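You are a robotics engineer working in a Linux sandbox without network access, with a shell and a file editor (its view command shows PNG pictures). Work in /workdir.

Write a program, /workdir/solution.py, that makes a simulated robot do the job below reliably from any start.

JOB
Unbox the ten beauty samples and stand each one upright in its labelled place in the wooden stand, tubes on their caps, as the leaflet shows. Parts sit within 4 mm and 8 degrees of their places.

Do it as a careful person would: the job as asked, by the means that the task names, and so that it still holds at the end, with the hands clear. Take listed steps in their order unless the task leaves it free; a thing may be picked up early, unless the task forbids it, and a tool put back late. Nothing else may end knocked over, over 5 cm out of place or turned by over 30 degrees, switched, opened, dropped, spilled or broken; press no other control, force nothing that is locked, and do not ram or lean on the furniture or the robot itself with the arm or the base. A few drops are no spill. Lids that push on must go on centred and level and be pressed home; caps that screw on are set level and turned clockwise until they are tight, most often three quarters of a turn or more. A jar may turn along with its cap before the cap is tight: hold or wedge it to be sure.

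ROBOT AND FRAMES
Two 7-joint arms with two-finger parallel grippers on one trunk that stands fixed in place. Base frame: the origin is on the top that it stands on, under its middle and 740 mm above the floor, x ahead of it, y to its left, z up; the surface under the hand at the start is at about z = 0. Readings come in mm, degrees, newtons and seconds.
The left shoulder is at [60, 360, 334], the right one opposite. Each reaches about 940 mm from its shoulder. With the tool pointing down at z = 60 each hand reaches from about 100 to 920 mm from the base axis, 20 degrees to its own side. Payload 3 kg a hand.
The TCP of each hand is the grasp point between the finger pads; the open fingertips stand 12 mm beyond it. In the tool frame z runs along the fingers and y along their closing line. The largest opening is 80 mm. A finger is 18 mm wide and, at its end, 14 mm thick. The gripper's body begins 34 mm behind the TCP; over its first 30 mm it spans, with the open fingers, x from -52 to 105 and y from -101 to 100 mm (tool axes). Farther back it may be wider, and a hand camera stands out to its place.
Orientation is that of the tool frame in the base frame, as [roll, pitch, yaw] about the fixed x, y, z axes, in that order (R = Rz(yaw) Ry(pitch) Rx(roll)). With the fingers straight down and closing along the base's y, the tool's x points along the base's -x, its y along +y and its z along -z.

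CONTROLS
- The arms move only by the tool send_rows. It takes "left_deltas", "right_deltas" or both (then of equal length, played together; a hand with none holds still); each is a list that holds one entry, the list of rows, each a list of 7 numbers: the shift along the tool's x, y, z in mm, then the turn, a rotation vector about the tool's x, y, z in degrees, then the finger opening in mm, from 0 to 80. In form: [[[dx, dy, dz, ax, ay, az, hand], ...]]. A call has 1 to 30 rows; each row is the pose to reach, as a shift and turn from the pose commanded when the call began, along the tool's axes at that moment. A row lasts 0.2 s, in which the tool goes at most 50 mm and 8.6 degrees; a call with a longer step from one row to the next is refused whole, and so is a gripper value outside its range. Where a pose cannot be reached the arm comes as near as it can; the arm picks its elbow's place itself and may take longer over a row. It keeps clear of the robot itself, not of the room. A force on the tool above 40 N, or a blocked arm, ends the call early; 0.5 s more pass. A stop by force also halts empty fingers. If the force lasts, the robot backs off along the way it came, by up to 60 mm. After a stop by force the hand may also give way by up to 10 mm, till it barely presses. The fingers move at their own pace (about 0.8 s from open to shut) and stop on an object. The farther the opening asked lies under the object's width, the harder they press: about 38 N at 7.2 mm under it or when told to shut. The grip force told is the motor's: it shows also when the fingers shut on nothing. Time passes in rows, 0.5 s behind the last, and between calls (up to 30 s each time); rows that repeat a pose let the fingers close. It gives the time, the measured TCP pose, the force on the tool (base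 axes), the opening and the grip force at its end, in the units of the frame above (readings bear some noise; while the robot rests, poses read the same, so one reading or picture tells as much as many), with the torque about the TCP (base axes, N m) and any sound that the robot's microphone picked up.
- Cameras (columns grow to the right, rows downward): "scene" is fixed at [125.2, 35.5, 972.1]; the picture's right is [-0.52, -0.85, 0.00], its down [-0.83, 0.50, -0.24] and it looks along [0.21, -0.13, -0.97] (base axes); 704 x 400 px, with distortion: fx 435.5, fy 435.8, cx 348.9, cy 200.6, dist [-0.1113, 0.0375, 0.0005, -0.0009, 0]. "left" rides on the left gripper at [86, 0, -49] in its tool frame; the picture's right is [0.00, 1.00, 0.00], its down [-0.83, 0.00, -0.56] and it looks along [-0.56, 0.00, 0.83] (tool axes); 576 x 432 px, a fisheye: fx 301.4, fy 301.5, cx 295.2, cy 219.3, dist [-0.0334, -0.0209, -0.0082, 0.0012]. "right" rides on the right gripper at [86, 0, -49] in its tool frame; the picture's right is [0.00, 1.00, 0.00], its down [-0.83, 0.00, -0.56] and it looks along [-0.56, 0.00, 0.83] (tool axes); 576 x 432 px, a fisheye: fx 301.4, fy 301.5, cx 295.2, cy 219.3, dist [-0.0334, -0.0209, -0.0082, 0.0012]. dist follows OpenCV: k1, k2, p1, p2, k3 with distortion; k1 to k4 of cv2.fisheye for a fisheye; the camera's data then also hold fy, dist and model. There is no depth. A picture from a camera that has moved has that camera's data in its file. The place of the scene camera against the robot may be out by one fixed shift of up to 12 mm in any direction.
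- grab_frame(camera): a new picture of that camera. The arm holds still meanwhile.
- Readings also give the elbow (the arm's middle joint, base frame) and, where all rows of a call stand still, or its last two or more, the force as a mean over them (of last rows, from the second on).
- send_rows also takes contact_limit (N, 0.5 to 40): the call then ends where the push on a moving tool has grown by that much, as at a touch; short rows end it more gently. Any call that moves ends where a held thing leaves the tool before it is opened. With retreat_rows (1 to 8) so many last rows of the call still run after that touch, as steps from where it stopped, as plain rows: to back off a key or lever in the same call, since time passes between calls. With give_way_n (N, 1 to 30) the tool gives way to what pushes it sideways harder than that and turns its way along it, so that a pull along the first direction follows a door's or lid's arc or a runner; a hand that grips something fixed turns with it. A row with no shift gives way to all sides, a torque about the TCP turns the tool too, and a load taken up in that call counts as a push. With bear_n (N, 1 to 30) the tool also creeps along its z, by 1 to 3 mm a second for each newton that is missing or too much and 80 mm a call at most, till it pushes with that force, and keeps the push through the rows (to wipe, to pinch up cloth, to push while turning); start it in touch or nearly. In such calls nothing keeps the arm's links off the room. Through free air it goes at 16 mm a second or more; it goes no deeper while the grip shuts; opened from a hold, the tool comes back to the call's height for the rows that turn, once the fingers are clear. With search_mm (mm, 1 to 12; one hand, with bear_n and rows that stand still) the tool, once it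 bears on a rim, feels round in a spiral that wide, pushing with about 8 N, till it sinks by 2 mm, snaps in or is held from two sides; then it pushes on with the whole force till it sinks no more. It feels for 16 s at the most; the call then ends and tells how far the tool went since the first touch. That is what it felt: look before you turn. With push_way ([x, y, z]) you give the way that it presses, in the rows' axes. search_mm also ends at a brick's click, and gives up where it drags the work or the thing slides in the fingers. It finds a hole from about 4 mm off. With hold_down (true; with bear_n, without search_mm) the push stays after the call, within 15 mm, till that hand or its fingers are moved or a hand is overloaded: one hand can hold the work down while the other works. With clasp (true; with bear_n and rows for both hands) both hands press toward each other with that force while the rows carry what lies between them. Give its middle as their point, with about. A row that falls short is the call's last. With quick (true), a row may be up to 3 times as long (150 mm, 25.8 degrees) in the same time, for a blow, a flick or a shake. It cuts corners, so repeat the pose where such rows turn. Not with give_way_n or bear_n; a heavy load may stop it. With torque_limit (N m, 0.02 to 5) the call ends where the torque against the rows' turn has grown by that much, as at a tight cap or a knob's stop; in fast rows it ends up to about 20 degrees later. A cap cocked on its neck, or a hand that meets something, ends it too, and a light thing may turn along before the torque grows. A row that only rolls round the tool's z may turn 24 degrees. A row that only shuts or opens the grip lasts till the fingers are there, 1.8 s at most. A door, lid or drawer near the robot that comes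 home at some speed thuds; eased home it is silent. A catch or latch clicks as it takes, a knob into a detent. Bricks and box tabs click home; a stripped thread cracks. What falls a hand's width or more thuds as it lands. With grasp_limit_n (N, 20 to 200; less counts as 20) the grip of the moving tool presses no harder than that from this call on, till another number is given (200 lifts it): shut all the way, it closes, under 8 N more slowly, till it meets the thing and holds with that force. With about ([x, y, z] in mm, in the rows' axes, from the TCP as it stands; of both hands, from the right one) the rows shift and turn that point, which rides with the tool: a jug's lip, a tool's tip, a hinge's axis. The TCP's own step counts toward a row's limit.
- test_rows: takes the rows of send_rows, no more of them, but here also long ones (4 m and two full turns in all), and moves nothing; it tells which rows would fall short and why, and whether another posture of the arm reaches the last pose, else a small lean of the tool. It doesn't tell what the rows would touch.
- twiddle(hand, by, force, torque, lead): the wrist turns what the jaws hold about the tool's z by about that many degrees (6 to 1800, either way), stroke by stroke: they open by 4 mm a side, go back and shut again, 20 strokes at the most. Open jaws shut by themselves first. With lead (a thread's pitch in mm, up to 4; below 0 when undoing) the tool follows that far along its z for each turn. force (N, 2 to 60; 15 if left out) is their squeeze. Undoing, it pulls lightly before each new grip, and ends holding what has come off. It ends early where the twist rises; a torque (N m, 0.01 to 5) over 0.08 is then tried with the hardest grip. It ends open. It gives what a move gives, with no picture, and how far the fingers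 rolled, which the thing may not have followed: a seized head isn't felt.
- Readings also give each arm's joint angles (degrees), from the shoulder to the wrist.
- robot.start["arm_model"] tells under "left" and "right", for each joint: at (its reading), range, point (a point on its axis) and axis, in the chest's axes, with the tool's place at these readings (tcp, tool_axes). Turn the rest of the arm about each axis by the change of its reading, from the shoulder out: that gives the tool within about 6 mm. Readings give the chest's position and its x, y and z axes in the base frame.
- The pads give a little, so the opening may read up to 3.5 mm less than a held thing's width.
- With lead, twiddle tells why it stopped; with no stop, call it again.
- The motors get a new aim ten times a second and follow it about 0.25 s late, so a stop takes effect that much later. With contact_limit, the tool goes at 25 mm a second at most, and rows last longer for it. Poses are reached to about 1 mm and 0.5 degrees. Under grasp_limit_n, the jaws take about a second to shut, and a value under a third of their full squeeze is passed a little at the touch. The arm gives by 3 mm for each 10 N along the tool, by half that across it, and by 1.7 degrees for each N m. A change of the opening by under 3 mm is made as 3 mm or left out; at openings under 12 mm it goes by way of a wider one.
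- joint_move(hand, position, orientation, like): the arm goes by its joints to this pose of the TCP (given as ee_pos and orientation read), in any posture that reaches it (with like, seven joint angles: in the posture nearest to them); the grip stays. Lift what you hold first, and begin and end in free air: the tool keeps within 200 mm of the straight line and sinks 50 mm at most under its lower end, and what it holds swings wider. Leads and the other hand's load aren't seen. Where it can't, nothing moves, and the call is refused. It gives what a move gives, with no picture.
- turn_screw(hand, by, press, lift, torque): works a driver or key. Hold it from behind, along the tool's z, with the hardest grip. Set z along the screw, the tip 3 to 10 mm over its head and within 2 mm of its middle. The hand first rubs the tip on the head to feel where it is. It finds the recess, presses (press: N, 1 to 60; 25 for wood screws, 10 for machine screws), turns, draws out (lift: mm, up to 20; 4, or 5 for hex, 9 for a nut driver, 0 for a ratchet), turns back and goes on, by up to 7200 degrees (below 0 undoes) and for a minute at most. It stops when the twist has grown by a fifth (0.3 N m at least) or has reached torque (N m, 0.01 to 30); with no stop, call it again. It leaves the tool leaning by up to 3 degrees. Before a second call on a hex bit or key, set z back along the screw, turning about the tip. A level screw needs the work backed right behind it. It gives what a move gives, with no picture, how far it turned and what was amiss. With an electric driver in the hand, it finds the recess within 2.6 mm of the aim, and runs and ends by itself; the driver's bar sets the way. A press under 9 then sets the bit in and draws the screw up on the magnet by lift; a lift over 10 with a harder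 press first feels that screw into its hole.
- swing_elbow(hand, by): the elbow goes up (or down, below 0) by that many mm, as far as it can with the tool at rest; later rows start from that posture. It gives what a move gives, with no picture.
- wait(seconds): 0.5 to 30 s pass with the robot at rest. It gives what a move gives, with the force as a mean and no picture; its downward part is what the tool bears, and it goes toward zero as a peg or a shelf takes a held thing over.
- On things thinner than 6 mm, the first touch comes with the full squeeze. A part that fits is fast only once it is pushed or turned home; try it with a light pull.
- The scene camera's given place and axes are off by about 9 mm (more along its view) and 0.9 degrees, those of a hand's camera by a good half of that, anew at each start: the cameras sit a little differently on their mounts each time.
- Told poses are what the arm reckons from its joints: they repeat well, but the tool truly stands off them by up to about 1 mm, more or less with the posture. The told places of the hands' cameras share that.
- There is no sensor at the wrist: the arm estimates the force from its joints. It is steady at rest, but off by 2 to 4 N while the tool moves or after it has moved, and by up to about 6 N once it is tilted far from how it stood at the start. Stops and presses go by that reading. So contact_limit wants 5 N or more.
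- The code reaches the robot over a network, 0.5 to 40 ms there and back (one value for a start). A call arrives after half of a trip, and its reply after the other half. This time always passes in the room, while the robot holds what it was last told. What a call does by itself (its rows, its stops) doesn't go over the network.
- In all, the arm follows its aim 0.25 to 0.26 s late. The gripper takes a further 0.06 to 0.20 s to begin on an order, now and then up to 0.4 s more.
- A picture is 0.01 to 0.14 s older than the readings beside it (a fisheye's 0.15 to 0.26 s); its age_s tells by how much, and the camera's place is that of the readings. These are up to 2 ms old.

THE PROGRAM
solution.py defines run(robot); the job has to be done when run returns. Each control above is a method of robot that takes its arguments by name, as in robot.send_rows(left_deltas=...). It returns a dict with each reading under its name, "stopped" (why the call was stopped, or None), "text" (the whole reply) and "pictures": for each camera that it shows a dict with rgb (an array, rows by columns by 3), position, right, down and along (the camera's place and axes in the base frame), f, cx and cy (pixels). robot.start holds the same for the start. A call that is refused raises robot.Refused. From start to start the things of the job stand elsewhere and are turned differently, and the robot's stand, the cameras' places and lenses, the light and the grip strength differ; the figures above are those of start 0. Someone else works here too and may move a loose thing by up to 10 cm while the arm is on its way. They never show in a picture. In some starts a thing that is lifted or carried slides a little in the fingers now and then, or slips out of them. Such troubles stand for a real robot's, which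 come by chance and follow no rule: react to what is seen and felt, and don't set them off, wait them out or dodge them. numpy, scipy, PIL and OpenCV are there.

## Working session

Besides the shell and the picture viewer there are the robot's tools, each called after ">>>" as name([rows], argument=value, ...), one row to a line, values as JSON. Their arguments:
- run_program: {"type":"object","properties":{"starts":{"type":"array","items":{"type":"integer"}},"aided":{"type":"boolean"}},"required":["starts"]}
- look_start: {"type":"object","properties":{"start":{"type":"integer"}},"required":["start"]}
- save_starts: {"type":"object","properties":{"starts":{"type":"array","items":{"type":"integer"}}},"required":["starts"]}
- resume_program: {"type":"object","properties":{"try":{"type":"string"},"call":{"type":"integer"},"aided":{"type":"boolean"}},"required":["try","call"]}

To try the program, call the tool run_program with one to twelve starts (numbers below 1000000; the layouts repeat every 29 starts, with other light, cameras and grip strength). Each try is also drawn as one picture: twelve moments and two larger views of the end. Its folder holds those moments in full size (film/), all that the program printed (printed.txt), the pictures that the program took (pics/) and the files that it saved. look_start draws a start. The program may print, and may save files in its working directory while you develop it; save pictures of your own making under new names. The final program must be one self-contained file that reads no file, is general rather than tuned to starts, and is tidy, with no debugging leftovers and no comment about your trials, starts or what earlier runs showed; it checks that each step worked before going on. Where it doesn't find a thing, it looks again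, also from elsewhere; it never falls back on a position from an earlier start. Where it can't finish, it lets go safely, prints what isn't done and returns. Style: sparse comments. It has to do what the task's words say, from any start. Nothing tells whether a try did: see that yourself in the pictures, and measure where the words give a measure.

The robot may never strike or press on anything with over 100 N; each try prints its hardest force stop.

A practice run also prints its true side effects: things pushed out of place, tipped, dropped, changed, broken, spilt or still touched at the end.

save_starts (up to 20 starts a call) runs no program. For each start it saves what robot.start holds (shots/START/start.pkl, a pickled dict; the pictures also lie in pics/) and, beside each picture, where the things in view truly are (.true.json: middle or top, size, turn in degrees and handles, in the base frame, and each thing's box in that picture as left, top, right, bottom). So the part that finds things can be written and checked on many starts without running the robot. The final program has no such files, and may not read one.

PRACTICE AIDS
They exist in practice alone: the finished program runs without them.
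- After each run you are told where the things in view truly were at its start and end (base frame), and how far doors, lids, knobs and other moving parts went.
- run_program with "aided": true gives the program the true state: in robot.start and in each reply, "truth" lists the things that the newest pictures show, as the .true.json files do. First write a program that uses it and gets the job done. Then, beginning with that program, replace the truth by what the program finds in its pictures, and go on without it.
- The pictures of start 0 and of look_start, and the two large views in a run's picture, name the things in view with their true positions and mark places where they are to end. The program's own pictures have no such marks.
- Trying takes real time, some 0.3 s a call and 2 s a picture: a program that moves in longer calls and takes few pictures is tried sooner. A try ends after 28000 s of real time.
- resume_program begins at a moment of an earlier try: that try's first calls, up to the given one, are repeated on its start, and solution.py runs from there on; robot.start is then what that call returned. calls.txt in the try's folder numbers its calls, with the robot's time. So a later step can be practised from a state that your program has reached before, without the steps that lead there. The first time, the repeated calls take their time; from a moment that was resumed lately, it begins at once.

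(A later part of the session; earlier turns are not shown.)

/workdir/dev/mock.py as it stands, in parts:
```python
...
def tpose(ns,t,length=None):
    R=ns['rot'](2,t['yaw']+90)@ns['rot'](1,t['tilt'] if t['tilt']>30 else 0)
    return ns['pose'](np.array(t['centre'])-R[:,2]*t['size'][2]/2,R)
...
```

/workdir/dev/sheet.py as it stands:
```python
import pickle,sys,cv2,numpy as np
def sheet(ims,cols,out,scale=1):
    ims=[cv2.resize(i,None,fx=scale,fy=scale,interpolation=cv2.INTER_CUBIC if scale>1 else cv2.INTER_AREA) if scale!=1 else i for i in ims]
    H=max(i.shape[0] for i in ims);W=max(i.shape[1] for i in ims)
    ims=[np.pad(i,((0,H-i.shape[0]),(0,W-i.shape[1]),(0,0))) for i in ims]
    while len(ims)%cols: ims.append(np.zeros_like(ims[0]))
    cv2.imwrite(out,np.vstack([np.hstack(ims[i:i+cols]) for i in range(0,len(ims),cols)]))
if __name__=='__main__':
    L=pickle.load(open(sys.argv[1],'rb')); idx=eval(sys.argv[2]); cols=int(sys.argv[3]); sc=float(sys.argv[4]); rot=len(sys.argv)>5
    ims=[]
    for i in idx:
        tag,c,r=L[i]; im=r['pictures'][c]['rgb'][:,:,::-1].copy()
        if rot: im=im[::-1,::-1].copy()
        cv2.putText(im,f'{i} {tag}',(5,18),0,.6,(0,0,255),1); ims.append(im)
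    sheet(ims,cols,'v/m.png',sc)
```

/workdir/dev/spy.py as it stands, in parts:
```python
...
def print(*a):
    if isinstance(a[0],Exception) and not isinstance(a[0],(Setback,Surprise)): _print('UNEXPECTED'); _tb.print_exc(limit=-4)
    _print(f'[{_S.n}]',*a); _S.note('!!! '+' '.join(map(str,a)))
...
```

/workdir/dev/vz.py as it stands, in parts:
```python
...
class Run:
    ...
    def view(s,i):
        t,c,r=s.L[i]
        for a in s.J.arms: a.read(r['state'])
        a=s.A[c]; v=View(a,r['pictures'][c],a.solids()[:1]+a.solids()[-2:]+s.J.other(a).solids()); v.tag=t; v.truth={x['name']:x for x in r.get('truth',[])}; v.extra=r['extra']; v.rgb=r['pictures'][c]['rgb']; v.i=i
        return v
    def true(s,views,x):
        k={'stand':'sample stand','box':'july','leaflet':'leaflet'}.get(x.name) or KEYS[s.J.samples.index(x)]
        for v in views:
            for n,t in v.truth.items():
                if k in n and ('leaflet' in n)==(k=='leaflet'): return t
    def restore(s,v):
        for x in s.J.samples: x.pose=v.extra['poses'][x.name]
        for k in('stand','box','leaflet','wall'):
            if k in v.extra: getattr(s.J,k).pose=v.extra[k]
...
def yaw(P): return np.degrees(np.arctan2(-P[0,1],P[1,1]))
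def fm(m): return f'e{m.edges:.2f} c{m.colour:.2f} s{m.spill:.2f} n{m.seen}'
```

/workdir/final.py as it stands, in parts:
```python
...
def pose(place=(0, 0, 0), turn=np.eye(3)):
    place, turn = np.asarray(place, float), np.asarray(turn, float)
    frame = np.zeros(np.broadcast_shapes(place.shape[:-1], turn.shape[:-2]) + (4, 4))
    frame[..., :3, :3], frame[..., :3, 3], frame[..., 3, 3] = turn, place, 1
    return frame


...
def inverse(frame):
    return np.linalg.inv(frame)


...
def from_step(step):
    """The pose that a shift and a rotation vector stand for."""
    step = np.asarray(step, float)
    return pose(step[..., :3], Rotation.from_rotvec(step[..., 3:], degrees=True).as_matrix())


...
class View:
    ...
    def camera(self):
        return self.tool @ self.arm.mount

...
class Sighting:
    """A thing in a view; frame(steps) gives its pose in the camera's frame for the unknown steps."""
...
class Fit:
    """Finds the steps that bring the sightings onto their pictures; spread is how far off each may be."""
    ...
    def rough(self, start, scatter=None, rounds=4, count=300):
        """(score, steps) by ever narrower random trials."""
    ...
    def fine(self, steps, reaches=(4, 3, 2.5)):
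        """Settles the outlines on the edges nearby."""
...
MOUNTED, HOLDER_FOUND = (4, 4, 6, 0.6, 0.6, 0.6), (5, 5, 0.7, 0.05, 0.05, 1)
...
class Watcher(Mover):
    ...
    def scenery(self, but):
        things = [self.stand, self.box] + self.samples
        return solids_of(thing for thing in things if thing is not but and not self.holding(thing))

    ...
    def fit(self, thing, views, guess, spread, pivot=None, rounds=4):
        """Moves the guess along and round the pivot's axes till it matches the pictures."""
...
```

```bash
cd /workdir; grep -n "fit " runs/035_start314/trace.txt | grep -v "search<" | head -60 | cut -c1-200; echo; grep -n "fit " runs/035_start313/trace.txt | grep -v "search<" | head -24 | cut -c1-200
```

```text
58:    fit survey<_bring2 stand v12 e0.73 c0.81 s0.04 n9206 [-0.2 -0.3  0.9  0.   0.1  0. ] at[ 355.5 -119.9   23.9] err[-0.5  0.1  0.9] tilt0/0
59:    fit survey<_bring2 box v12 e0.72 c0.70 s0.03 n3123 [ 2.7  0.   1.3 -0.2  0.  -0.4] at[355.4 225.3  18.3] err[-0.6  0.3  1.3] tilt0/0
60:    fit survey<_bring2 large sachet v12 e0.82 c0.71 s0.36 n591 [ 1.5  0.  -0.6  0.6  0.5  0.4] at[446.8 310.6  54.4] err[0.8 0.6 0.4] tilt1/0
61:    fit survey<_bring2 small sachet v12 e0.83 c0.72 s0.20 n883 [-0.4  0.2  0.6  0.9  0.6 -0.2] at[445.1 130.7  46.3] err[-0.9  0.7  2.3] tilt1/0
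62:    fit survey<_bring2 shampoo can v12 e0.69 c0.73 s0.35 n886 [ 0.8 -0.4 -1.3  0.2  0.2 -1.2] at[444.2 217.3  57.1] err[0.2 0.3 0.1] tilt0/0
63:    fit survey<_bring2 mask tube v12 e0.80 c0.79 s0.08 n1095 [-0.2  0.4  0.7 -1.4 -1.5 -0.4] at[293.9 315.7  34.8] err[-1.1  0.7  1.8] tilt98/99
64:    fit survey<_bring2 hand cream v12 e0.73 c0.78 s0.15 n1559 [ 0.1 -0.2 -0.  -0.8 -0.6  0.3] at[293.6 137.1  33.6] err[-0.4  0.1  1.6] tilt98/99
65:    fit survey<_bring2 nail polish v12 e0.64 c0.52 s0.39 n975 [-0.2 -0.6 -0.4  0.  -0.8 -2.4] at[383.3 124.8  39.4] err[-0.7 -0.2  1.4] tilt1/0
66:    fit survey<_bring2 scent vial v12 e0.71 c0.56 s0.17 n436 [ 1.   0.6 -0.1  0.2 -0.1  0.3] at[386.2 326.1  36.8] err[0.2 1.1 0.8] tilt0/0
67:    fit survey<_bring2 lipstick v12 e0.79 c0.50 s0.09 n750 [ 0.4 -0.4 -0.9 -0.3 -0.1 -0.2] at[383.8 190.   39.6] err[-0.2  0.   0.6] tilt1/0
68:    fit survey<_bring2 lip balm v12 e0.86 c0.69 s0.35 n290 [ 0.7  0.1  0.1  0.1 -0.3 -0.2] at[384.  260.5  24.3] err[-0.   0.5  1.3] tilt0/0
69:    fit survey<_bring2 serum carton v12 e0.82 c0.70 s0.26 n725 [ 0.6  0.3  0.1  2.  -0.3 -0. ] at[293.  225.6  35.5] err[-0.   0.6  1.5] tilt90/90
70:    fit identify<survey<_bring2 nail polish v12 e0.64 c0.52 s0.39 n975 [-0.2 -0.6 -0.4  0.  -0.8 -2.4] at[383.3 124.8  39.4] err[-0.7 -0.2  1.4] tilt1/0
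71:    fit identify<survey<_bring2 nail polish v12 e0.28 c0.04 s0.04 n1355 [-7.5 -1.3 -1.  -1.5 -2.8 -3.5] at[317.9 -50.1  41.9] err[ -66.1 -175.1    3.9] tilt3/0
72:    fit identify<survey<_bring2 nail polish v12 e0.25 c0.05 s0.04 n1350 [ 1.4  1.4 -0.7 -0.1 -3.8 -2.5] at[326.9 -47.4  42.2] err[ -57.1 -172.4    4.2] tilt4/0
79:    fit identify<survey<_bring2 nail polish v12 e0.47 c0.51 s0.28 n1141 [ 0.5  1.2 -1.4  0.1  0.  -5.9] at[382.6 125.7  56.6] err[-1.4  0.7 18.6] tilt0/0
89:    fit identify<examine<find nail polish v2 e0.86 c0.56 s0.31 n247 [-2.1 -2.8  0.5  0.5 -1.1 -0.2] at[381.4 122.7  40.3] err[-2.6 -2.3  2.3] tilt1/0
90:    fit identify<examine<find nail polish v2 e0.44 c0.04 s0.04 n256 [-5.3  3.1 -0.9 -1.4 -5.4 -0.3] at[320.1 -45.7  42.1] err[ -63.9 -170.7    4.1] tilt5/0
91:    fit identify<examine<find nail polish v2 e0.37 c0.05 s0.04 n227 [ -4.7   2.6  -1.1   1.1   0.2 -45.8] at[320.7 -46.2  41.9] err[ -63.3 -171.2    3.9] tilt1/0
111:    fit identify<examine<find nail polish v2 e0.48 c0.60 s0.31 n320 [-0.8 -0.1 -0.1  0.5 -1.4 -0.3] at[380.6 122.5  57.9] err[-3.4 -2.5 19.9] tilt1/0
124:    fit identify<examine<find nail polish v4 e0.70 c0.48 s0.30 n526 [-1.5 -2.7  0.3 -0.3  0.7 -0.9] at[382.  122.7  40.1] err[-2.  -2.3  2.1] tilt1/0
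125:    fit identify<examine<find nail polish v4 e0.34 c0.04 s0.04 n385 [-5.2  2.4 -1.3 -2.3 -5.8  0. ] at[320.2 -46.4  41.7] err[ -63.8 -171.4    3.7] tilt6/0
126:    fit identify<examine<find nail polish v4 e0.35 c0.04 s0.04 n383 [ -5.2   2.3  -1.4   0.8  -6.1 -43.9] at[320.2 -46.5  41.6] err[ -63.8 -171.5    3.6] tilt6/0
146:    fit identify<examine<find nail polish v4 e0.46 c0.54 s0.22 n652 [-0.3 -0.3 -0.7 -0.2 -0.7  4. ] at[381.7 122.5  57.3] err[-2.3 -2.5 19.3] tilt1/0
161:    fit identify<clues<find nail polish v4 e0.86 c0.50 s0.36 n308 [-1.8 -2.7  1.4  1.1 -1.1 -1.9] at[381.8 122.8  41.1] err[-2.2 -2.2  3.1] tilt1/0
162:    fit identify<clues<find nail polish v4 e0.35 c0.04 s0.03 n349 [-3.8 -1.3  0.7 -0.  -1.9 -3.1] at[321.7 -50.1  43.7] err[ -62.3 -175.1    5.7] tilt2/0
163:    fit identify<clues<find nail polish v4 e0.28 c0.04 s0.03 n342 [ 1.4  1.2  0.1 -1.1 -0.3 -4.9] at[326.9 -47.6  43. ] err[ -57.1 -172.6    5. ] tilt1/0
171:    fit identify<clues<find nail polish v4 e0.60 c0.57 s0.24 n365 [-0.6 -0.6 -0.6  0.6 -0.7  0.3] at[380.9 122.1  57.4] err[-3.1 -2.9 19.4] tilt1/0
178:    fit identify<examine<find nail polish v2 e0.87 c0.54 s0.29 n248 [-1.9 -2.4  0.7  0.1 -0.6 -0.1] at[381.6 123.1  40.4] err[-2.4 -1.9  2.4] tilt1/0
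179:    fit identify<examine<find nail polish v2 e0.40 c0.04 s0.04 n244 [-5.   3.1 -0.6  1.  -3.3 -1.2] at[320.4 -45.7  42.3] err[ -63.6 -170.7    4.3] tilt3/0
180:    fit identify<examine<find nail polish v2 e0.35 c0.04 s0.04 n229 [-4.3  2.6 -1.4  1.1  0.  41.1] at[321.2 -46.2  41.6] err[ -62.8 -171.2    3.6] tilt1/0
200:    fit identify<examine<find nail polish v2 e0.49 c0.61 s0.30 n315 [-0.4 -0.1  0.3  0.3 -0.7  0.4] at[381.2 123.   58.3] err[-2.8 -2.  20.3] tilt1/0
213:    fit identify<examine<find nail polish v4 e0.71 c0.46 s0.30 n519 [-1.5 -2.4  0.2 -0.1 -0.7 -0. ] at[382. 123.  40.] err[-2. -2.  2.] tilt1/0
214:    fit identify<examine<find nail polish v4 e0.35 c0.05 s0.04 n394 [-5.2  2.8 -1.2 -2.9 -6.9 -0.9] at[320.3 -46.   41.8] err[ -63.7 -171.     3.8] tilt7/0
215:    fit identify<examine<find nail polish v4 e0.35 c0.05 s0.04 n396 [ -5.2   2.9  -1.    1.   -7.  -45.3] at[320.3 -45.9  41.9] err[ -63.7 -170.9    3.9] tilt7/0
235:    fit identify<examine<find nail polish v4 e0.46 c0.55 s0.21 n659 [-0.5 -0.1  0.4 -0.3 -0.6  3.2] at[381.6 122.9  58.4] err[-2.4 -2.1 20.4] tilt1/0
254:    fit identify<clues<find nail polish v6 e0.83 c0.48 s0.36 n390 [-1.1 -4.2  1.3 -0.6 -1.3 -1.3] at[382.4 121.2  41.1] err[-1.6 -3.8  3.1] tilt2/0
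255:    fit identify<clues<find nail polish v6 e0.34 c0.05 s0.03 n411 [-3.5 -3.9 -0.8 -0.2 -3.4  4.3] at[322.  -52.7  42.1] err[ -62.  -177.7    4.1] tilt3/0
256:    fit identify<clues<find nail polish v6 e0.32 c0.05 s0.03 n395 [-5.3 -1.4  0.2  2.2 -2.8 11. ] at[320.2 -50.2  43.2] err[ -63.8 -175.2    5.2] tilt3/0
264:    fit identify<clues<find nail polish v6 e0.59 c0.51 s0.23 n478 [-0.7  0.1 -0.4 -0.2 -1.5 -0.6] at[381.7 121.2  57.6] err[-2.3 -3.8 19.6] tilt2/0
271:    fit identify<examine<find nail polish v2 e0.80 c0.50 s0.26 n250 [-1.9 -2.6  0.7  0.7 -0.3  0. ] at[381.7 122.9  40.4] err[-2.3 -2.1  2.4] tilt1/0
272:    fit identify<examine<find nail polish v2 e0.45 c0.04 s0.03 n259 [-5.2  3.1 -0.6 -1.4 -6.   0.2] at[320.2 -45.7  42.3] err[ -63.8 -170.7    4.3] tilt6/0
273:    fit identify<examine<find nail polish v2 e0.29 c0.04 s0.03 n224 [-0.5  1.2 -0.5  0.6  0.3  8.8] at[324.9 -47.6  42.5] err[ -59.1 -172.6    4.5] tilt1/0
293:    fit identify<examine<find nail polish v2 e0.48 c0.57 s0.28 n322 [-0.3  0.1 -0.3 -0.2 -0.1 -0.7] at[381.3 123.   57.7] err[-2.7 -2.  19.7] tilt0/0
304:    fit identify<examine<find nail polish v4 e0.68 c0.46 s0.29 n525 [-1.5 -2.5  0.6  0.2  1.3 -0.5] at[382.1 122.9  40.4] err[-1.9 -2.1  2.4] tilt1/0
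305:    fit identify<examine<find nail polish v4 e0.34 c0.05 s0.03 n406 [-5.2  2.4 -1.  -2.1 -6.7  0.4] at[320.3 -46.4  42. ] err[ -63.7 -171.4    4. ] tilt7/0
306:    fit identify<examine<find nail polish v4 e0.34 c0.05 s0.03 n405 [ -5.2   2.6  -0.8   0.7  -6.7 -44.1] at[320.3 -46.2  42.1] err[ -63.7 -171.2    4.1] tilt6/0
326:    fit identify<examine<find nail polish v4 e0.43 c0.54 s0.19 n652 [ 0.1 -0.1  0.2  0.1  1.   0.5] at[382.1 122.8  58.2] err[-1.9 -2.2 20.2] tilt1/0
334:    fit identify<examine<find nail polish v2 e0.87 c0.53 s0.29 n248 [-1.8 -2.4  0.6 -0.1 -0.4 -0. ] at[381.8 123.   40.3] err[-2.2 -2.   2.3] tilt1/0
335:    fit identify<examine<find nail polish v2 e0.45 c0.04 s0.04 n254 [-4.9  3.5 -0.6 -1.7 -6.  -0.7] at[320.5 -45.3  42.3] err[ -63.5 -170.3    4.3] tilt6/0
336:    fit identify<examine<find nail polish v2 e0.26 c0.04 s0.04 n219 [-0.5  0.3 -0.4 -0.6 -1.1 -0.1] at[324.9 -48.5  42.6] err[ -59.1 -173.5    4.6] tilt1/0
356:    fit identify<examine<find nail polish v2 e0.52 c0.58 s0.30 n318 [-0.5  0.6 -0.2 -1.1 -0.5  0.5] at[381.2 123.6  57.8] err[-2.8 -1.4 19.8] tilt1/0
365:    fit review<take<_bring2 large sachet v1 e0.66 c0.53 s0.05 n276 [-0.7 -2.   0.3 -0.2 -0.2 -0.3] at[446.1 308.7  54.6] err[ 0.1 -1.3  0.6] tilt0/0
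379:    fit measure_stand<align<put stand v1 e0.99 c0.90 s0.02 n469 [-0.2 -0.5 -0.8  0.  -0.1 -0.2] at[ 355.2 -120.3   22.2] err[-0.8 -0.3 -0.8] tilt0/0
383:    fit measure_stand<align<put stand v1 e0.92 c0.82 s0.04 n430 [-0.5  0.2  0.   0.1 -0.2 -0. ] at[ 354.8 -120.1   23. ] err[-1.2 -0.1  0. ] tilt0/0
384:    fit measure_hold<align<put large sachet v1 e0.51 c0.30 s0.06 n266 [ 0.6  1.  -4.1 -0.6 -2.  -3.1] at[403.2 -21.2 125.4] err[-0.8  0.8  4.4] tilt4/3
391:    fit side_views<measure_hold<align stand v1 e0.97 c0.79 s0.02 n635 [ 1.3 -3.4  6.  -0.9 -0.2  0.2] at[ 356.1 -123.5   29.1] err[ 0.1 -3.5  6.1] tilt1/0
392:    fit measure_hold<align<put large sachet v2 e0.71 c0.66 s0.09 n511 [ 0.4  0.9  0.6  0.1 -0.5 -0.1] at[403.5 -22.  120.7] err[-0.5 -0.  -0.3] tilt2/3
393:    fit measure_hold<align<put large sachet v2 e0.71 c0.66 s0.09 n511 [ 0.4  0.9  0.6  0.1 14.5 -0.1] at[403.5 -22.  120.7] err[-0.5 -0.  -0.3] tilt2/3
394:    fit measure_hold<align<put large sachet v2 e0.71 c0.67 s0.09 n511 [  0.3   0.9   0.6   0.  -15.4  -0.1] at[403.5 -22.  120.7] err[-0.5 -0.  -0.3] tilt2/3

58:    fit survey<_bring2 stand v12 e0.92 c0.88 s0.01 n8907 [ 0.1  0.6  1.   0.1 -0.2 -0.1] at[ 355.6 -219.    24. ] err[-0.4  1.   1. ] tilt0/0
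59:    fit survey<_bring2 box v12 e0.78 c0.78 s0.02 n3371 [ 2.   1.1  1.4 -0.2  0.   0.2] at[354.1 126.1  18.4] err[-1.9  1.1  1.4] tilt0/0
60:    fit survey<_bring2 large sachet v12 e0.92 c0.68 s0.24 n554 [-0.5 -0.  -0.2  0.4  0.9  0. ] at[443.6 211.3  54.8] err[-2.4  1.3  0.8] tilt1/0
61:    fit survey<_bring2 small sachet v12 e0.93 c0.75 s0.16 n873 [-0.3  0.2  0.6  0.1  0.1  0.6] at[443.9  31.5  46.2] err[-2.1  1.5  2.2] tilt0/0
62:    fit survey<_bring2 shampoo can v12 e0.78 c0.79 s0.34 n1047 [-0.4  0.4  0.7 -0.4  0.3  0.8] at[441.8 118.7  59. ] err[-2.2  1.7  2. ] tilt1/0
63:    fit survey<_bring2 mask tube v12 e0.89 c0.80 s0.14 n1168 [-0.3 -0.2  0.5 -0.8 -0.9  0. ] at[292.6 215.9  34.7] err[-2.4  0.9  1.7] tilt98/99
64:    fit survey<_bring2 hand cream v12 e0.87 c0.80 s0.14 n1667 [ 0.2 -0.4  0.4 -0.3 -0.4  0.2] at[292.3  37.8  33.9] err[-1.7  0.8  1.9] tilt99/99
65:    fit survey<_bring2 nail polish v12 e0.85 c0.60 s0.37 n884 [-0.  -0.  -0.  -0.  -0.4 -0.8] at[382.2  26.2  39.7] err[-1.8  1.2  1.7] tilt0/0
66:    fit survey<_bring2 scent vial v12 e0.77 c0.61 s0.14 n438 [-0.1  0.   0.5  0.1 -0.1  0.8] at[384.  226.3  37.5] err[-2.   1.3  1.5] tilt0/0
67:    fit survey<_bring2 lipstick v12 e0.88 c0.61 s0.06 n775 [-0.2  0.1 -0.   0.5 -0.3  0.3] at[381.9  91.4  40.5] err[-2.1  1.4  1.5] tilt0/0
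68:    fit survey<_bring2 lip balm v12 e0.87 c0.78 s0.26 n283 [-0.  -0.   0.  -0.3 -0.  -0.2] at[382.1 161.1  24.3] err[-1.9  1.1  1.3] tilt1/0
69:    fit survey<_bring2 serum carton v12 e0.86 c0.80 s0.39 n868 [ 0.8 -0.4 -0.3 -1.8  0.1  0.2] at[292.  125.8  35.1] err[-1.   0.8  1.1] tilt90/90
80:    fit review<sight<take large sachet v1 e0.66 c0.70 s0.16 n266 [ 1.6  3.9  0.2 -0.4 -0.3  0.1] at[445.2 215.2  55.1] err[-0.8  5.2  1.1] tilt1/0
81:    fit review<sight<take lipstick v1 e0.40 c0.25 s0.00 n74 [-0.2 -0.  -0.1 -0.4  0.1  0.7] at[381.8  91.4  40.4] err[-2.2  1.4  1.4] tilt0/0
95:    fit identify<examine<find lipstick v2 e0.95 c0.68 s0.00 n244 [ 0.9 -0.3 -1.8  0.1 -0.  -0.1] at[383.   91.   38.7] err[-1.   1.  -0.3] tilt0/0
96:    fit identify<examine<find lipstick v2 e0.49 c0.16 s0.12 n77 [-1.6 -2.1  1.5  0.7  0.2 -2.7] at[ 324.1 -239.5   45.3] err[ -59.9 -329.5    6.3] tilt1/0
97:    fit identify<examine<find lipstick v2 e0.49 c0.18 s0.13 n77 [ -0.6  -1.7   1.2   0.4  -1.1 -16.5] at[ 325.1 -239.2   45. ] err[ -58.9 -329.2    6. ] tilt1/0
99:    fit identify<examine<find lipstick v2 e0.55 c0.43 s0.01 n322 [ 0.2  0.1  0.4 -0.3  0.8 -0.3] at[383.3  91.1  59.4] err[-0.7  1.1 20.4] tilt1/0
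109:    fit review<take<_bring2 large sachet v1 e0.66 c0.49 s0.09 n277 [ 1.   3.9 -0.1  0.5 -2.4 -0.6] at[444.6 215.2  54.7] err[-1.4  5.2  0.7] tilt2/0
110:    fit review<take<_bring2 shampoo can v1 e0.42 c0.65 s0.10 n66 [ 1.1 -0.4 -0.1  0.1  0.3 -0.1] at[442.8 118.3  58.9] err[-1.2  1.3  1.9] tilt1/0
114:    fit review<sight<take large sachet v1 e0.52 c0.60 s0.16 n272 [ 0.5  1.5 -0.1  0.1  0.8 -0.7] at[444.1 212.8  54.8] err[-1.9  2.8  0.8] tilt2/0
115:    fit review<sight<take lipstick v1 e0.45 c0.27 s0.00 n69 [ 0.9  0.3 -0.1 -0.1  0.2 -0.2] at[383.9  91.3  38.6] err[-0.1  1.3 -0.4] tilt0/0
126:    fit measure_stand<align<put stand v1 e0.99 c0.89 s0.02 n461 [ 1.  -1.2  0.5  0.1 -0.   0.1] at[ 356.7 -220.2   23.5] err[ 0.7 -0.2  0.5] tilt0/0
130:    fit measure_stand<align<put stand v1 e0.93 c0.89 s0.01 n423 [-0.3 -0.5  1.3  0.2 -0.1 -0.1] at[ 356.4 -220.7   24.3] err[ 0.4 -0.7  1.3] tilt0/0
```

```bash
cd /workdir; cat dev/al.py; cat dev/t53.py; cat dev/t50.py; grep -n "mount" src/*.py
```

```text
# al.py run:call ... -> last picture at/before call with believed scene
from vz import *
ims=[]
for a in sys.argv[1:]:
    name,call=a.split(':'); R=Run(name); J=R.J
    i=[i for i,(t,c,r) in enumerate(R.L) if r['call']<=int(call)][-1]
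    v=R.view(i); R.restore(v); im=big(v,1,1.15)
    for x in [J.stand,J.box]+J.samples:
        if x.pose is not None: draw(im,at(R,v,x,x.pose),np.zeros(6),1,(0,255,0),120)
    ims.append(label(im[::-1,::-1].copy(),f'{name} {i} {v.tag}'))
while len(ims)%3 and len(ims)>3: ims.append(ims[0]*0)
cv2.imwrite('v/a.png',np.vstack([np.hstack(ims[i:i+3]) for i in range(0,len(ims),3)]))
import sys,glob,numpy as np,cv2,os
sys.path.insert(0,'/workdir/dev')
from mock import *
ns=load('a_geometry','b_things','c_arm','d_vision'); globals().update(ns)
np.set_printoptions(precision=2,suppress=True,linewidth=200)
rows={}
for d in sorted(glob.glob('runs/*_start*'))+sorted(glob.glob('shots/*')):
    st=int(d.split('start')[1]) if 'start' in d else int(d.split('/')[1])
    for cam in('left','right'):
        f=f'{d}/pics/000_{cam}.png'
        if (st,cam) in rows or not os.path.exists(f): continue
        raw=cv2.imread(f)[...,::-1].astype(np.float32); im=cv2.GaussianBlur(raw,(0,0),.7)
        g=grey_of(im); c=(im[20:300:3,60:-60:3].max(-1)>250).mean()
        m=im.mean(-1); grain=np.median(abs(raw-cv2.GaussianBlur(raw,(0,0),1.5))[60:300,100:-100])
        a=abs(cv2.Sobel(cv2.GaussianBlur(m,(0,0),.5),-1,1,0))[310:400,110:470]; b=abs(cv2.Sobel(cv2.GaussianBlur(m,(0,0),2),-1,1,0))[310:400,110:470]
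        rows[st,cam]=dict(clip=c,light=np.exp(g.mean()),red=g[0]-g[1],blue=g[2]-g[1],grain=grain/np.exp(g.mean())*100,sharp=np.percentile(a,99.5)/np.percentile(b,99.5))
print(len(rows)//2,'starts')
for k in('clip','light','red','blue','grain','sharp'):
    o=sorted(rows,key=lambda x:rows[x][k]); f=lambda l:' '.join(f'{s}{c[0]}:{rows[s,c][k]:.2f}' for s,c in l)
    print(k,'LOW',f(o[:5]) if k!='clip' else '','| med',round(rows[o[len(o)//2]][k],2),'| HIGH',f(o[::-1][:7]))
import pickle,sys,numpy as np,cv2
log=pickle.load(open(f'runs/{sys.argv[1]}/log.pkl','rb'))
ims=[log[int(i)][2]['pictures'][log[int(i)][1]]['rgb'] for i in sys.argv[2:]]
while len(ims)%2: ims.append(ims[-1]*0)
cv2.imwrite('v/a.png',np.vstack([np.hstack(ims[i:i+2]) for i in range(0,len(ims),2)])[...,::-1])
src/c_arm.py:52:        self.mount = pose(CAMERA_PLACE, self.tool[:3, :3].T @ axes)
src/d_vision.py:101:        return self.tool @ self.arm.mount
src/g_watch.py:232:        arm.mount, arm.calibrated = arm.mount @ from_step(match.steps[:6]), True
```

```bash
cd /workdir; cat > dev/t60.py <<'E'
from vz import *
for name in sys.argv[1:]:
    R=Run(name); J=R.J
    print(name)
    m0=[a.mount for a in Watcher(R).arms]
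    for a,m in zip(J.arms,m0):
        d=inverse(m)@a.mount; print(a.name,'mount',d[:3,3],np.degrees(Rotation.from_matrix(d[:3,:3]).as_rotvec()))
    vs=[R.view(i) for i in range(12)]
    R.restore(R.view(13))
    T=R.true(vs,J.stand); P=tpose(ns,T); print('true',P[:3,3],yaw(P),'believed',J.stand.pose[:3,3],yaw(J.stand.pose))
    for v in vs:
        m=J.fit(J.stand,[v],P,(0.01,)*6,rounds=0); m2=J.fit(J.stand,[v],P,(5,5,5,1,1,1))
        print(v.i,v.arm.name,v.tag[:25],v.focal,v.centre,'true',fm(m),'| free',fm(m2),m2.steps)
E
dev/py dev/t60.py 035_start314 035_start313
```

```text
035_start314
right mount [-1.82 -1.25  1.67] [-0.08 -0.34  0.18]
left mount [-6.38 -1.92  2.47] [-0.57  0.6   1.01]
true [ 356. -120.    0.] -0.0 believed [ 355.43 -119.85    0.86] 0.05084339394861035
0 right look<overview<survey<_bri [301.4 301.5] [295.2 219.3] true e0.99 c0.84 s0.03 n867 | free e0.99 c0.85 s0.03 n867 [-0.26  0.97  0.2   0.04  0.2   0.07]
1 left look<overview<survey<_bri [301.4 301.5] [295.2 219.3] true e0.45 c0.78 s0.03 n618 | free e0.99 c0.78 s0.03 n598 [-4.59 -4.46 -0.05  0.36  0.02 -0.56]
2 right look<overview<survey<_bri [301.4 301.5] [295.2 219.3] true e1.00 c0.81 s0.03 n860 | free e1.00 c0.82 s0.03 n860 [-0.06 -0.07 -0.37 -0.08 -0.11 -0.03]
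3 left look<overview<survey<_bri [301.4 301.5] [295.2 219.3] true e0.38 c0.84 s0.04 n866 | free e1.00 c0.84 s0.03 n866 [-5.28 -2.74  0.04  0.89  0.21 -0.37]
4 left look<survey<_bring2 [301.4 301.5] [295.2 219.3] true e0.39 c0.81 s0.04 n860 | free e0.98 c0.76 s0.04 n860 [-5.24 -1.37  1.32  0.93  0.1  -0.21]
5 left look<survey<_bring2 [301.4 301.5] [295.2 219.3] true e0.36 c0.86 s0.04 n858 | free e0.97 c0.81 s0.03 n854 [-5.34 -1.44  1.58  0.24 -0.42 -0.18]
6 left look<survey<_bring2 [301.4 301.5] [295.2 219.3] true e0.36 c0.85 s0.04 n848 | free e0.98 c0.79 s0.03 n848 [-5.33 -1.08  1.45  0.6  -0.28 -0.27]
7 right look<survey<_bring2 [301.4 301.5] [295.2 219.3] true e0.97 c0.83 s0.03 n860 | free e0.98 c0.83 s0.03 n860 [-0.2   0.55  0.19 -0.04 -0.16 -0.03]
8 right look<survey<_bring2 [301.4 301.5] [295.2 219.3] true e0.99 c0.80 s0.03 n845 | free e0.99 c0.79 s0.03 n845 [-0.28  0.46  0.4   0.05 -0.31  0.02]
9 right look<survey<_bring2 [301.4 301.5] [295.2 219.3] true e0.99 c0.78 s0.03 n857 | free e0.99 c0.77 s0.03 n857 [-0.35  0.41  0.48 -0.02 -0.2  -0.02]
10 right look<around<survey<_bring [301.4 301.5] [295.2 219.3] true e0.96 c0.74 s0.04 n373 | free e0.98 c0.74 s0.04 n367 [-0.3  -0.95  0.37 -0.08 -0.29  0.03]
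11 right look<around<survey<_bring [301.4 301.5] [295.2 219.3] true e0.95 c0.77 s0.07 n500 | free e0.97 c0.75 s0.06 n502 [-0.44 -1.48  0.1  -0.08  0.5  -0.15]
035_start313
right mount [ 0.5  -2.14  1.91] [-0.99  0.67 -0.3 ]
left mount [ 1.63  2.64 -7.68] [-0.29 -0.03 -0.38]
true [ 356. -220.    0.] -0.0 believed [ 355.7  -218.97    0.98] 0.5145020483013473
0 right look<overview<survey<_bri [301.4 301.5] [295.2 219.3] true e0.87 c0.90 s0.01 n860 | free e1.00 c0.89 s0.01 n860 [-0.63  1.05  2.68  0.14 -0.53  0.61]
1 left look<overview<survey<_bri [301.4 301.5] [295.2 219.3] true e0.97 c0.84 s0.01 n399 | free e0.99 c0.85 s0.01 n399 [-0.87 -0.37 -0.51 -0.12 -0.14  0.03]
2 right look<overview<survey<_bri [301.4 301.5] [295.2 219.3] true e0.93 c0.86 s0.01 n862 | free e1.00 c0.91 s0.01 n862 [-0.29 -0.86  1.79 -0.05 -0.04  0.56]
3 left look<overview<survey<_bri [301.4 301.5] [295.2 219.3] true e0.97 c0.90 s0.02 n866 | free e1.00 c0.90 s0.02 n866 [-0.7   0.23 -1.24  0.15  0.03  0.2 ]
4 left look<survey<_bring2 [301.4 301.5] [295.2 219.3] true e0.83 c0.92 s0.01 n837 | free e0.99 c0.89 s0.01 n839 [-1.17  1.32  0.01  0.02  0.    0.15]
5 left look<survey<_bring2 [301.4 301.5] [295.2 219.3] true e0.78 c0.89 s0.02 n840 | free e1.00 c0.88 s0.02 n840 [-1.09  1.3  -0.19  0.02 -0.18  0.12]
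6 left look<survey<_bring2 [301.4 301.5] [295.2 219.3] true e0.86 c0.91 s0.02 n850 | free e1.00 c0.89 s0.01 n851 [-0.96  1.37  0.03 -0.01 -0.2   0.14]
7 right look<survey<_bring2 [301.4 301.5] [295.2 219.3] true e0.74 c0.87 s0.01 n860 | free e0.99 c0.87 s0.01 n860 [-0.23  0.24  2.4   0.1  -0.36  0.67]
8 right look<survey<_bring2 [301.4 301.5] [295.2 219.3] true e0.82 c0.88 s0.02 n860 | free e0.99 c0.89 s0.01 n860 [-0.29  0.19  2.26  0.35 -0.44  0.58]
9 right look<survey<_bring2 [301.4 301.5] [295.2 219.3] true e0.81 c0.87 s0.01 n855 | free e0.99 c0.88 s0.01 n853 [-0.5   0.32  2.3   0.34 -0.35  0.68]
10 left look<around<survey<_bring [301.4 301.5] [295.2 219.3] true e0.96 c0.85 s0.01 n385 | free e1.00 c0.86 s0.01 n384 [-0.12 -0.41 -0.67  0.01 -0.2   0.29]
11 left look<around<survey<_bring [301.4 301.5] [295.2 219.3] true e0.98 c0.83 s0.01 n440 | free e0.98 c0.81 s0.01 n439 [ 0.29  0.28 -1.1   0.17  0.35  0.14]
```

```bash
cd /workdir; cat > dev/t61.py <<'E'
from vz import *
for name in sys.argv[1:]:
    R=Run(name); J=R.J
    print(name)
    for v in [R.view(i) for i in range(12)]:
        c=v.camera; print(v.i,v.arm.name,c[:3,3],'along',c[:3,2],'bearing',round(np.degrees(np.arctan2(c[1,2],c[0,2]))))
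E
dev/py dev/t61.py 035_start314 035_start313; grep -n "def lookouts" -A32 src/e_plan.py; cat src/c_arm.py | sed -n 1,110p
```

```text
035_start314
0 right [ 249.97 -332.09  355.33] along [ 0.34 -0.01 -0.94] bearing -1
1 left [248.97 323.63 353.99] along [ 0.35  0.01 -0.94] bearing 2
2 right [249.66 -81.81 355.12] along [ 0.34 -0.   -0.94] bearing -1
3 left [249.24  93.18 354.06] along [ 0.35  0.01 -0.94] bearing 2
4 left [ 246.62 -124.41  246.27] along [ 0.43  0.01 -0.9 ] bearing 1
5 left [273.57 -47.9  246.71] along [ 0.31 -0.3  -0.9 ] bearing -44
6 left [258.08 -70.74 246.51] along [ 0.38 -0.2  -0.9 ] bearing -28
7 right [ 244.31 -123.14  248.54] along [ 0.43 -0.01 -0.91] bearing -1
8 right [ 299.47 -213.94  248.94] along [ 0.22  0.36 -0.91] bearing 59
9 right [ 259.84 -175.53  248.65] along [ 0.37  0.2  -0.91] bearing 29
10 right [252.67 152.73 278.17] along [ 0.35  0.24 -0.91] bearing 35
11 right [250.63 294.42 277.58] along [ 0.34 -0.25 -0.91] bearing -36
035_start313
0 right [ 248.18 -329.53  354.77] along [ 0.36  0.01 -0.93] bearing 2
1 left [249.7  331.63 365.12] along [ 0.35  0.   -0.94] bearing 1
2 right [248.82 -79.3  354.83] along [ 0.35  0.01 -0.93] bearing 2
3 left [250.07 101.52 365.76] along [ 0.34 -0.   -0.94] bearing 0
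4 left [ 244.41 -223.1   257.44] along [ 0.43  0.   -0.9 ] bearing 0
5 left [ 298.49 -131.58  257.39] along [ 0.21 -0.37 -0.9 ] bearing -60
6 left [ 259.06 -170.28  257.39] along [ 0.37 -0.22 -0.9 ] bearing -30
7 right [ 248.51 -219.07  246.96] along [ 0.43  0.01 -0.9 ] bearing 2
8 right [ 279.05 -294.74  246.59] along [ 0.3   0.32 -0.9 ] bearing 47
9 right [ 262.39 -272.7   246.88] along [ 0.37  0.23 -0.9 ] bearing 31
10 left [250.02  55.6  288.13] along [ 0.35  0.25 -0.9 ] bearing 35
11 left [252.14 198.18 288.16] along [ 0.35 -0.25 -0.9 ] bearing -35
452:    def lookouts(self, points, distance, bearings, dip, arms, other_stays=False):
453-        """Yields the best few (arm, its posture, the other's) for seeing the points from one of the (cost, bearing)."""
454-        obstacles, target = self.obstacles(), np.mean(points, 0)
455-        options = []
456-        for arm, (cost, bearing), steeper, farther in itertools.product(arms, bearings, (0, -15, 15), (0, 60, 120)):
457-            turn = rot(Z, bearing) @ rot(Y, dip + steeper - CAMERA_DIP) @ DOWN
458-            sight = rot(Z, bearing) @ rot(Y, dip + steeper) @ (distance + farther, 0, 0)
459-            cost += abs(steeper) / 10 + farther / 15 + 5 * bool(arm.held)
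460-            options.append((cost, (arm, pose(target - sight - turn @ CAMERA_PLACE, turn), [])))
461-
462-        def blocked(arm, tool, _):
463-            blockers = self.neighbours() + self.other(arm).solids() * other_stays
464-            return 10 * hidden(carry(tool, [CAMERA_PLACE])[0], points, blockers).mean()
465-
466-        def posture(arm, tool, found):
467-            best = arm.follow([tool])
468-            if not best:
469-                return np.inf
470-            joints, other = best[1][0], self.other(arm)
471-            gap = min(clearance(*arm.balls(joints, 80, arm.load()), obstacles),
472-                      self.gap_of_links(arm, joints, obstacles))
473-            asides = [other.joints] + self.parked[other] * (not other_stays)
474-            asides = [aside for aside in asides if self.gap_between(arm, joints, aside) > 50]
475-            found += [joints] + asides[:1]
476-            return best[0] if gap > 30 and asides else np.inf
477-
478-        for _, (arm, _, postures) in itertools.islice(by_cost(options, blocked, posture), 5):
479-            yield arm, *postures
480-
481-    def side_lookouts(self, holder):
482-        """Lookouts of the other hand across the plane in which the held sample can slide and swing."""
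483-        sample = holder.held
484-        closing = np.degrees(np.arctan2(holder.tool[Y, Y], holder.tool[X, Y]))


# ---------------------------------------------------------------- the arms

DOWN = np.diag([-1.0, 1.0, -1.0])
FINGERTIP, PAD_GIVE = 12, 1.3
CAMERA_PLACE, CAMERA_DIP = np.array([86.0, 0.0, -49.0]), 55.8
FINGER = np.array([(x, y, z) for x in (-9, 9) for y, z in ((0, 12), (14, 12), (27, -24), (27, -34), (0, -8), (8, -34))])
FINGERS = {side: Hull(FINGER * (1, side, 1)) for side in (-1, 1)}
PALM = [lofted(None, SQUARE, (-34, 21, 102), (-60, 24, 102), (-100, 31, 102)),
        block((-52, -25), (-17, 17), (-78, -37)),
        block((76, 113), (-17, 17), (-78, -38)),
        block((25, 90), (-8, 8), (-105, -65)),
        block((-28, 28), (-98, 98), (-140, -100)),
        lofted(None, circle(12), (-100, 47, 47), (-190, 47, 47))]
FINGER_SKIN = FINGERS[1].skin(4)[0]
PALM_SKIN = np.vstack([hull.skin(spacing)[0] for hull, spacing in zip(PALM, (9, 8, 9, 14, 22, 22))])
LINK_RADII = np.r_[80, 76, 76, 70, 62, np.full(12, 58), 46, 46, np.full(3, 58)]
FOREARM = np.array([(0, 0, -330), (0, 0, -265), (0, 30, -205), (0, 60, -140), (0, 68, -70), (0, 70, 0), (0, 0, 0)])


def hand_solids(tool, opening):
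    return placed(tool, PALM) + [(tool @ pose((0, side * opening / 2, 0)), FINGERS[side]) for side in FINGERS]


def hand_balls(tool, opening):
    finger = FINGER_SKIN + (0, opening / 2, 0)
    points = np.vstack([finger, finger * (1, -1, 1), PALM_SKIN])
    return carry(tool, points), np.r_[np.zeros(2 * len(finger)), np.full(len(PALM_SKIN), 2.0)]


def gaps_to_links(points, links):
    return (size(points[:, None] - links) - LINK_RADII[:len(links)]).min(1)


class Arm:
    UPPER, FORE, WRIST = np.array([82.5, 0, 316]), np.array([-82.5, 0, 384]), np.array([-88.0, 0, 207])

    def __init__(self, robot, name):
        self.robot, self.name = robot, name
        model = robot.start['arm_model'][name]
        self.limits = np.array(model['range'])
        self.shoulder = np.array(model['point'][0]) + robot.start['chest position']
        self.side = 1 if name == 'left' else -1
        self.signs = np.where(np.arange(7) % 2, 1, -self.side)
        self.read(robot.start)
        self.aim, self.asked = self.tool, min(80.0, self.opening)
        self.held = self.hold = self.grey = None
        self.calibrated = self.gentle = False
        camera = robot.start['pictures'][name]
        axes = Rotation.from_matrix(np.transpose([camera[key] for key in ('right', 'down', 'along')])).as_matrix()
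        self.mount = pose(CAMERA_PLACE, self.tool[:3, :3].T @ axes)

    def read(self, reply):
        def value(key):
            return np.array(reply[f'{self.name}_{key}'], float)

        self.tool = pose(value('ee_pos'), Rotation.from_euler('xyz', value('orientation'), degrees=True).as_matrix())
        self.joints, self.opening = value('joint angles'), float(value('opening'))

    def chain(self, joints):
        turns = list(itertools.accumulate(
            (rot(Y if i % 2 else Z, angle) for i, angle in enumerate(joints * self.signs)), np.matmul))
        elbow = self.shoulder + turns[2] @ self.UPPER
        wrist = elbow + turns[3] @ self.FORE
        return turns, elbow, wrist, pose(wrist + turns[5] @ self.WRIST, turns[6])

    def tool_at(self, joints):
        return self.chain(joints)[3]

    def links(self, joints):
        """Middles of balls that cover the links; the first 12 are the column and the upper arm."""
        turns, elbow, wrist, tool = self.chain(joints)
        return np.vstack([self.shoulder * (1, 1, 0) + (15, 0, 10),
                          np.linspace(self.shoulder * (1, 1, 0.25), self.shoulder, 5),
                          self.shoulder + np.outer((-70, 70), turns[1][:, Y]),
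                          self.shoulder + np.outer((75, 145, 215), turns[2][:, Z]),
                          elbow - turns[2] @ (45, 0, 55),
                          elbow + np.outer((-55, 55), turns[3][:, Y]),
                          carry(pose(wrist, turns[4]), FOREARM * (1, -self.side, 1)),
                          carry(tool, [(0, 0, -215)])])

    def margin(self, joints):
        return np.minimum(joints - self.limits[:, 0], self.limits[:, 1] - joints)

    def postures(self, tool):
        """Joint angles that reach the pose, for a range of angles of the last joint."""
        last = np.arange(self.limits[6, 0] + 4, self.limits[6, 1] - 3, 2.5) * self.signs[6]
        hand = tool[:3, :3] @ rot(Z, -last)
        span = tool[:3, 3] - times(hand, self.WRIST) - self.shoulder
        upper, fore = size(self.UPPER), size(self.FORE)
        straight = np.arcsin(self.UPPER[X] / upper) - np.arcsin(self.FORE[X] / fore)
        found = []
        with np.errstate(invalid='ignore', divide='ignore'):
            bend = np.degrees(straight + np.arccos((size(span) ** 2 - upper ** 2 - fore ** 2) / (2 * upper * fore)))
            in_fore = times(rot(Y, -bend), self.UPPER) + self.FORE
            in_hand = times(np.swapaxes(hand, 1, 2), span)
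            for flip in (1, -1):
                nod = (flip * np.arccos(in_fore[:, Z] / np.hypot(in_hand[:, X], in_hand[:, Z]))
                       - np.arctan2(in_hand[:, X], in_hand[:, Z]))
                nod = (np.degrees(nod) + 107) % 360 - 107
                across = times(rot(Y, nod), in_hand) / in_fore[:, :1]
                roll = np.degrees(np.arctan2(-across[:, Y], across[:, X]))
                arm = hand @ rot(Y, -nod) @ rot(Z, -roll) @ rot(Y, -bend)
                for back in (1, -1):
                    first = np.degrees([np.arctan2(back * arm[:, 1, 2], back * arm[:, 0, 2]),
                                        back * np.arccos(np.clip(arm[:, 2, 2], -1, 1)),
                                        np.arctan2(back * arm[:, 2, 1], -back * arm[:, 2, 0])])
                    found.append(np.c_[first.T, bend, roll, nod, last] * self.signs)
        found = np.vstack(found)
```

```bash
cd /workdir; ls runs/*/log.pkl | wc -l; ls runs/*/log.pkl | cut -d/ -f2 | tr '\n' ' '; df -h . | tail -1; cat > dev/t62.py <<'E'
from vz import *
for name in sys.argv[1:]:
    R=Run(name); J=R.J
    print(name)
    m0=[a.mount for a in Watcher(R).arms]
    vs=[R.view(i) for i in range(12)]
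    R.restore(R.view(13))
    T=R.true(vs,J.stand); P=tpose(ns,T)
    for a,m in zip(J.arms,m0):
        a.mount=m
        for sp in ((0.01,)*6,HOLDER_FOUND):
            def sg(view): return Sighting(view,J.stand,lambda s:inverse(view.camera@from_step(s[...,:6]))@P@from_step(s[...,6:]),J.scenery(J.stand))
            f=Fit([sg(v) for v in vs[:10] if v.arm is a],MOUNTED+sp); mt=f.fine(f.rough(np.zeros(12),rounds=6)[1],(5,4,3,2.5,2))
            print(a.name,fm(mt),mt.steps)
            mt=f.fine(mt.steps,(2,2,2,2,2,2)); print('   ',fm(mt),mt.steps)
E
dev/py dev/t62.py 035_start314 035_start313
```

```text
119
004_start2 005_start2 006_start2 010_start2 011_start15 011_start28 012_start15 012_start20 012_start27 012_start28 013_start31 013_start56 014_start31 015_start31 015_start49 015_start56 016_start58 016_start61 016_start73 016_start77 016_start83 016_start86 017_start102 017_start106 018_start116 018_start117 018_start120 018_start121 018_start124 018_start127 018_start130 018_start132 018_start134 018_start142 019_start146 019_start147 019_start150 019_start151 019_start154 019_start157 019_start173 021_start203 021_start206 021_start217 021_start218 021_start221 021_start225 021_start227 021_start228 021_start229 021_start230 022_start233 022_start234 022_start236 022_start237 022_start238 022_start239 022_start240 022_start241 023_start233 023_start236 023_start237 023_start242 023_start243 023_start244 023_start245 023_start246 024_start247 024_start248 024_start250 024_start252 024_start254 024_start257 024_start258 024_start260 024_start261 025_start258 025_start260 025_start261 025_start262 025_start263 025_start264 025_start265 025_start266 025_start267 026_start266 026_start268 026_start269 026_start270 026_start271 026_start272 026_start273 026_start274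 026_start275 027_start233 027_start276 027_start277 027_start278 027_start279 027_start280 033_start1008 033_start1011 033_start1086 033_start1096 033_start117 033_start14 033_start171 033_start279 033_start3 035_start310 035_start311 035_start312 035_start313 035_start314 035_start315 035_start316 035_start317 035_start318 035_start319 /dev/vda        252G   18G   64G  22% /
035_start314
right e0.99 c0.82 s0.03 n4277 [-2.2  -1.72  2.09 -0.17 -0.35  0.18 -0.    0.01  0.   -0.   -0.   -0.  ]
    e0.99 c0.81 s0.03 n4277 [-2.21 -1.71  2.09 -0.17 -0.35  0.18 -0.    0.01  0.   -0.   -0.01 -0.  ]
right e0.99 c0.81 s0.03 n4277 [-1.83 -1.25  1.68 -0.08 -0.34  0.18 -0.28  0.45  0.41 -0.02 -0.04  0.  ]
    e0.99 c0.81 s0.03 n4277 [-1.82 -1.27  1.7  -0.08 -0.34  0.18 -0.28  0.45  0.39 -0.02 -0.03  0.  ]
left e0.86 c0.79 s0.03 n4034 [-4.03  3.37  5.75 -0.24  0.6   0.74 -0.   -0.   -0.    0.03 -0.   -0.04]
    e0.86 c0.79 s0.03 n4033 [-4.01  3.38  5.78 -0.24  0.59  0.74 -0.   -0.   -0.    0.03 -0.   -0.04]
left e0.97 c0.79 s0.03 n4036 [-6.38 -1.92  2.49 -0.58  0.6   1.01 -5.33 -1.16  1.55  0.44 -0.02 -0.31]
    e0.97 c0.79 s0.03 n4036 [-6.36 -1.92  2.48 -0.57  0.6   1.01 -5.34 -1.14  1.57  0.44 -0.03 -0.31]
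035_start313
right e0.98 c0.88 s0.01 n4297 [ 0.71 -3.67  4.39 -1.16  0.53 -0.02 -0.    0.01  0.   -0.01 -0.01  0.07]
    e0.98 c0.88 s0.01 n4297 [ 0.71 -3.66  4.39 -1.16  0.53 -0.02 -0.    0.01  0.   -0.01 -0.01  0.07]
right e0.99 c0.88 s0.01 n4296 [ 0.5  -2.14  1.91 -0.99  0.67 -0.3  -0.45  0.36  2.64  0.11 -0.1   0.61]
    e0.99 c0.88 s0.01 n4296 [ 0.51 -2.14  1.91 -0.99  0.67 -0.3  -0.45  0.36  2.64  0.11 -0.1   0.61]
left e0.98 c0.88 s0.01 n3836 [ 2.16  3.66 -7.19 -0.34 -0.21 -0.32 -0.01  0.02  0.   -0.   -0.01  0.02]
    e0.98 c0.88 s0.01 n3835 [ 2.17  3.67 -7.2  -0.34 -0.21 -0.32 -0.01  0.02  0.   -0.   -0.01  0.02]
left e0.99 c0.88 s0.01 n3830 [ 1.63  2.64 -7.68 -0.29 -0.03 -0.38 -1.06  1.32 -0.03  0.08 -0.02  0.16]
    e0.99 c0.88 s0.01 n3830 [ 1.64  2.65 -7.68 -0.29 -0.03 -0.38 -1.05  1.32 -0.02  0.08 -0.02  0.16]
```

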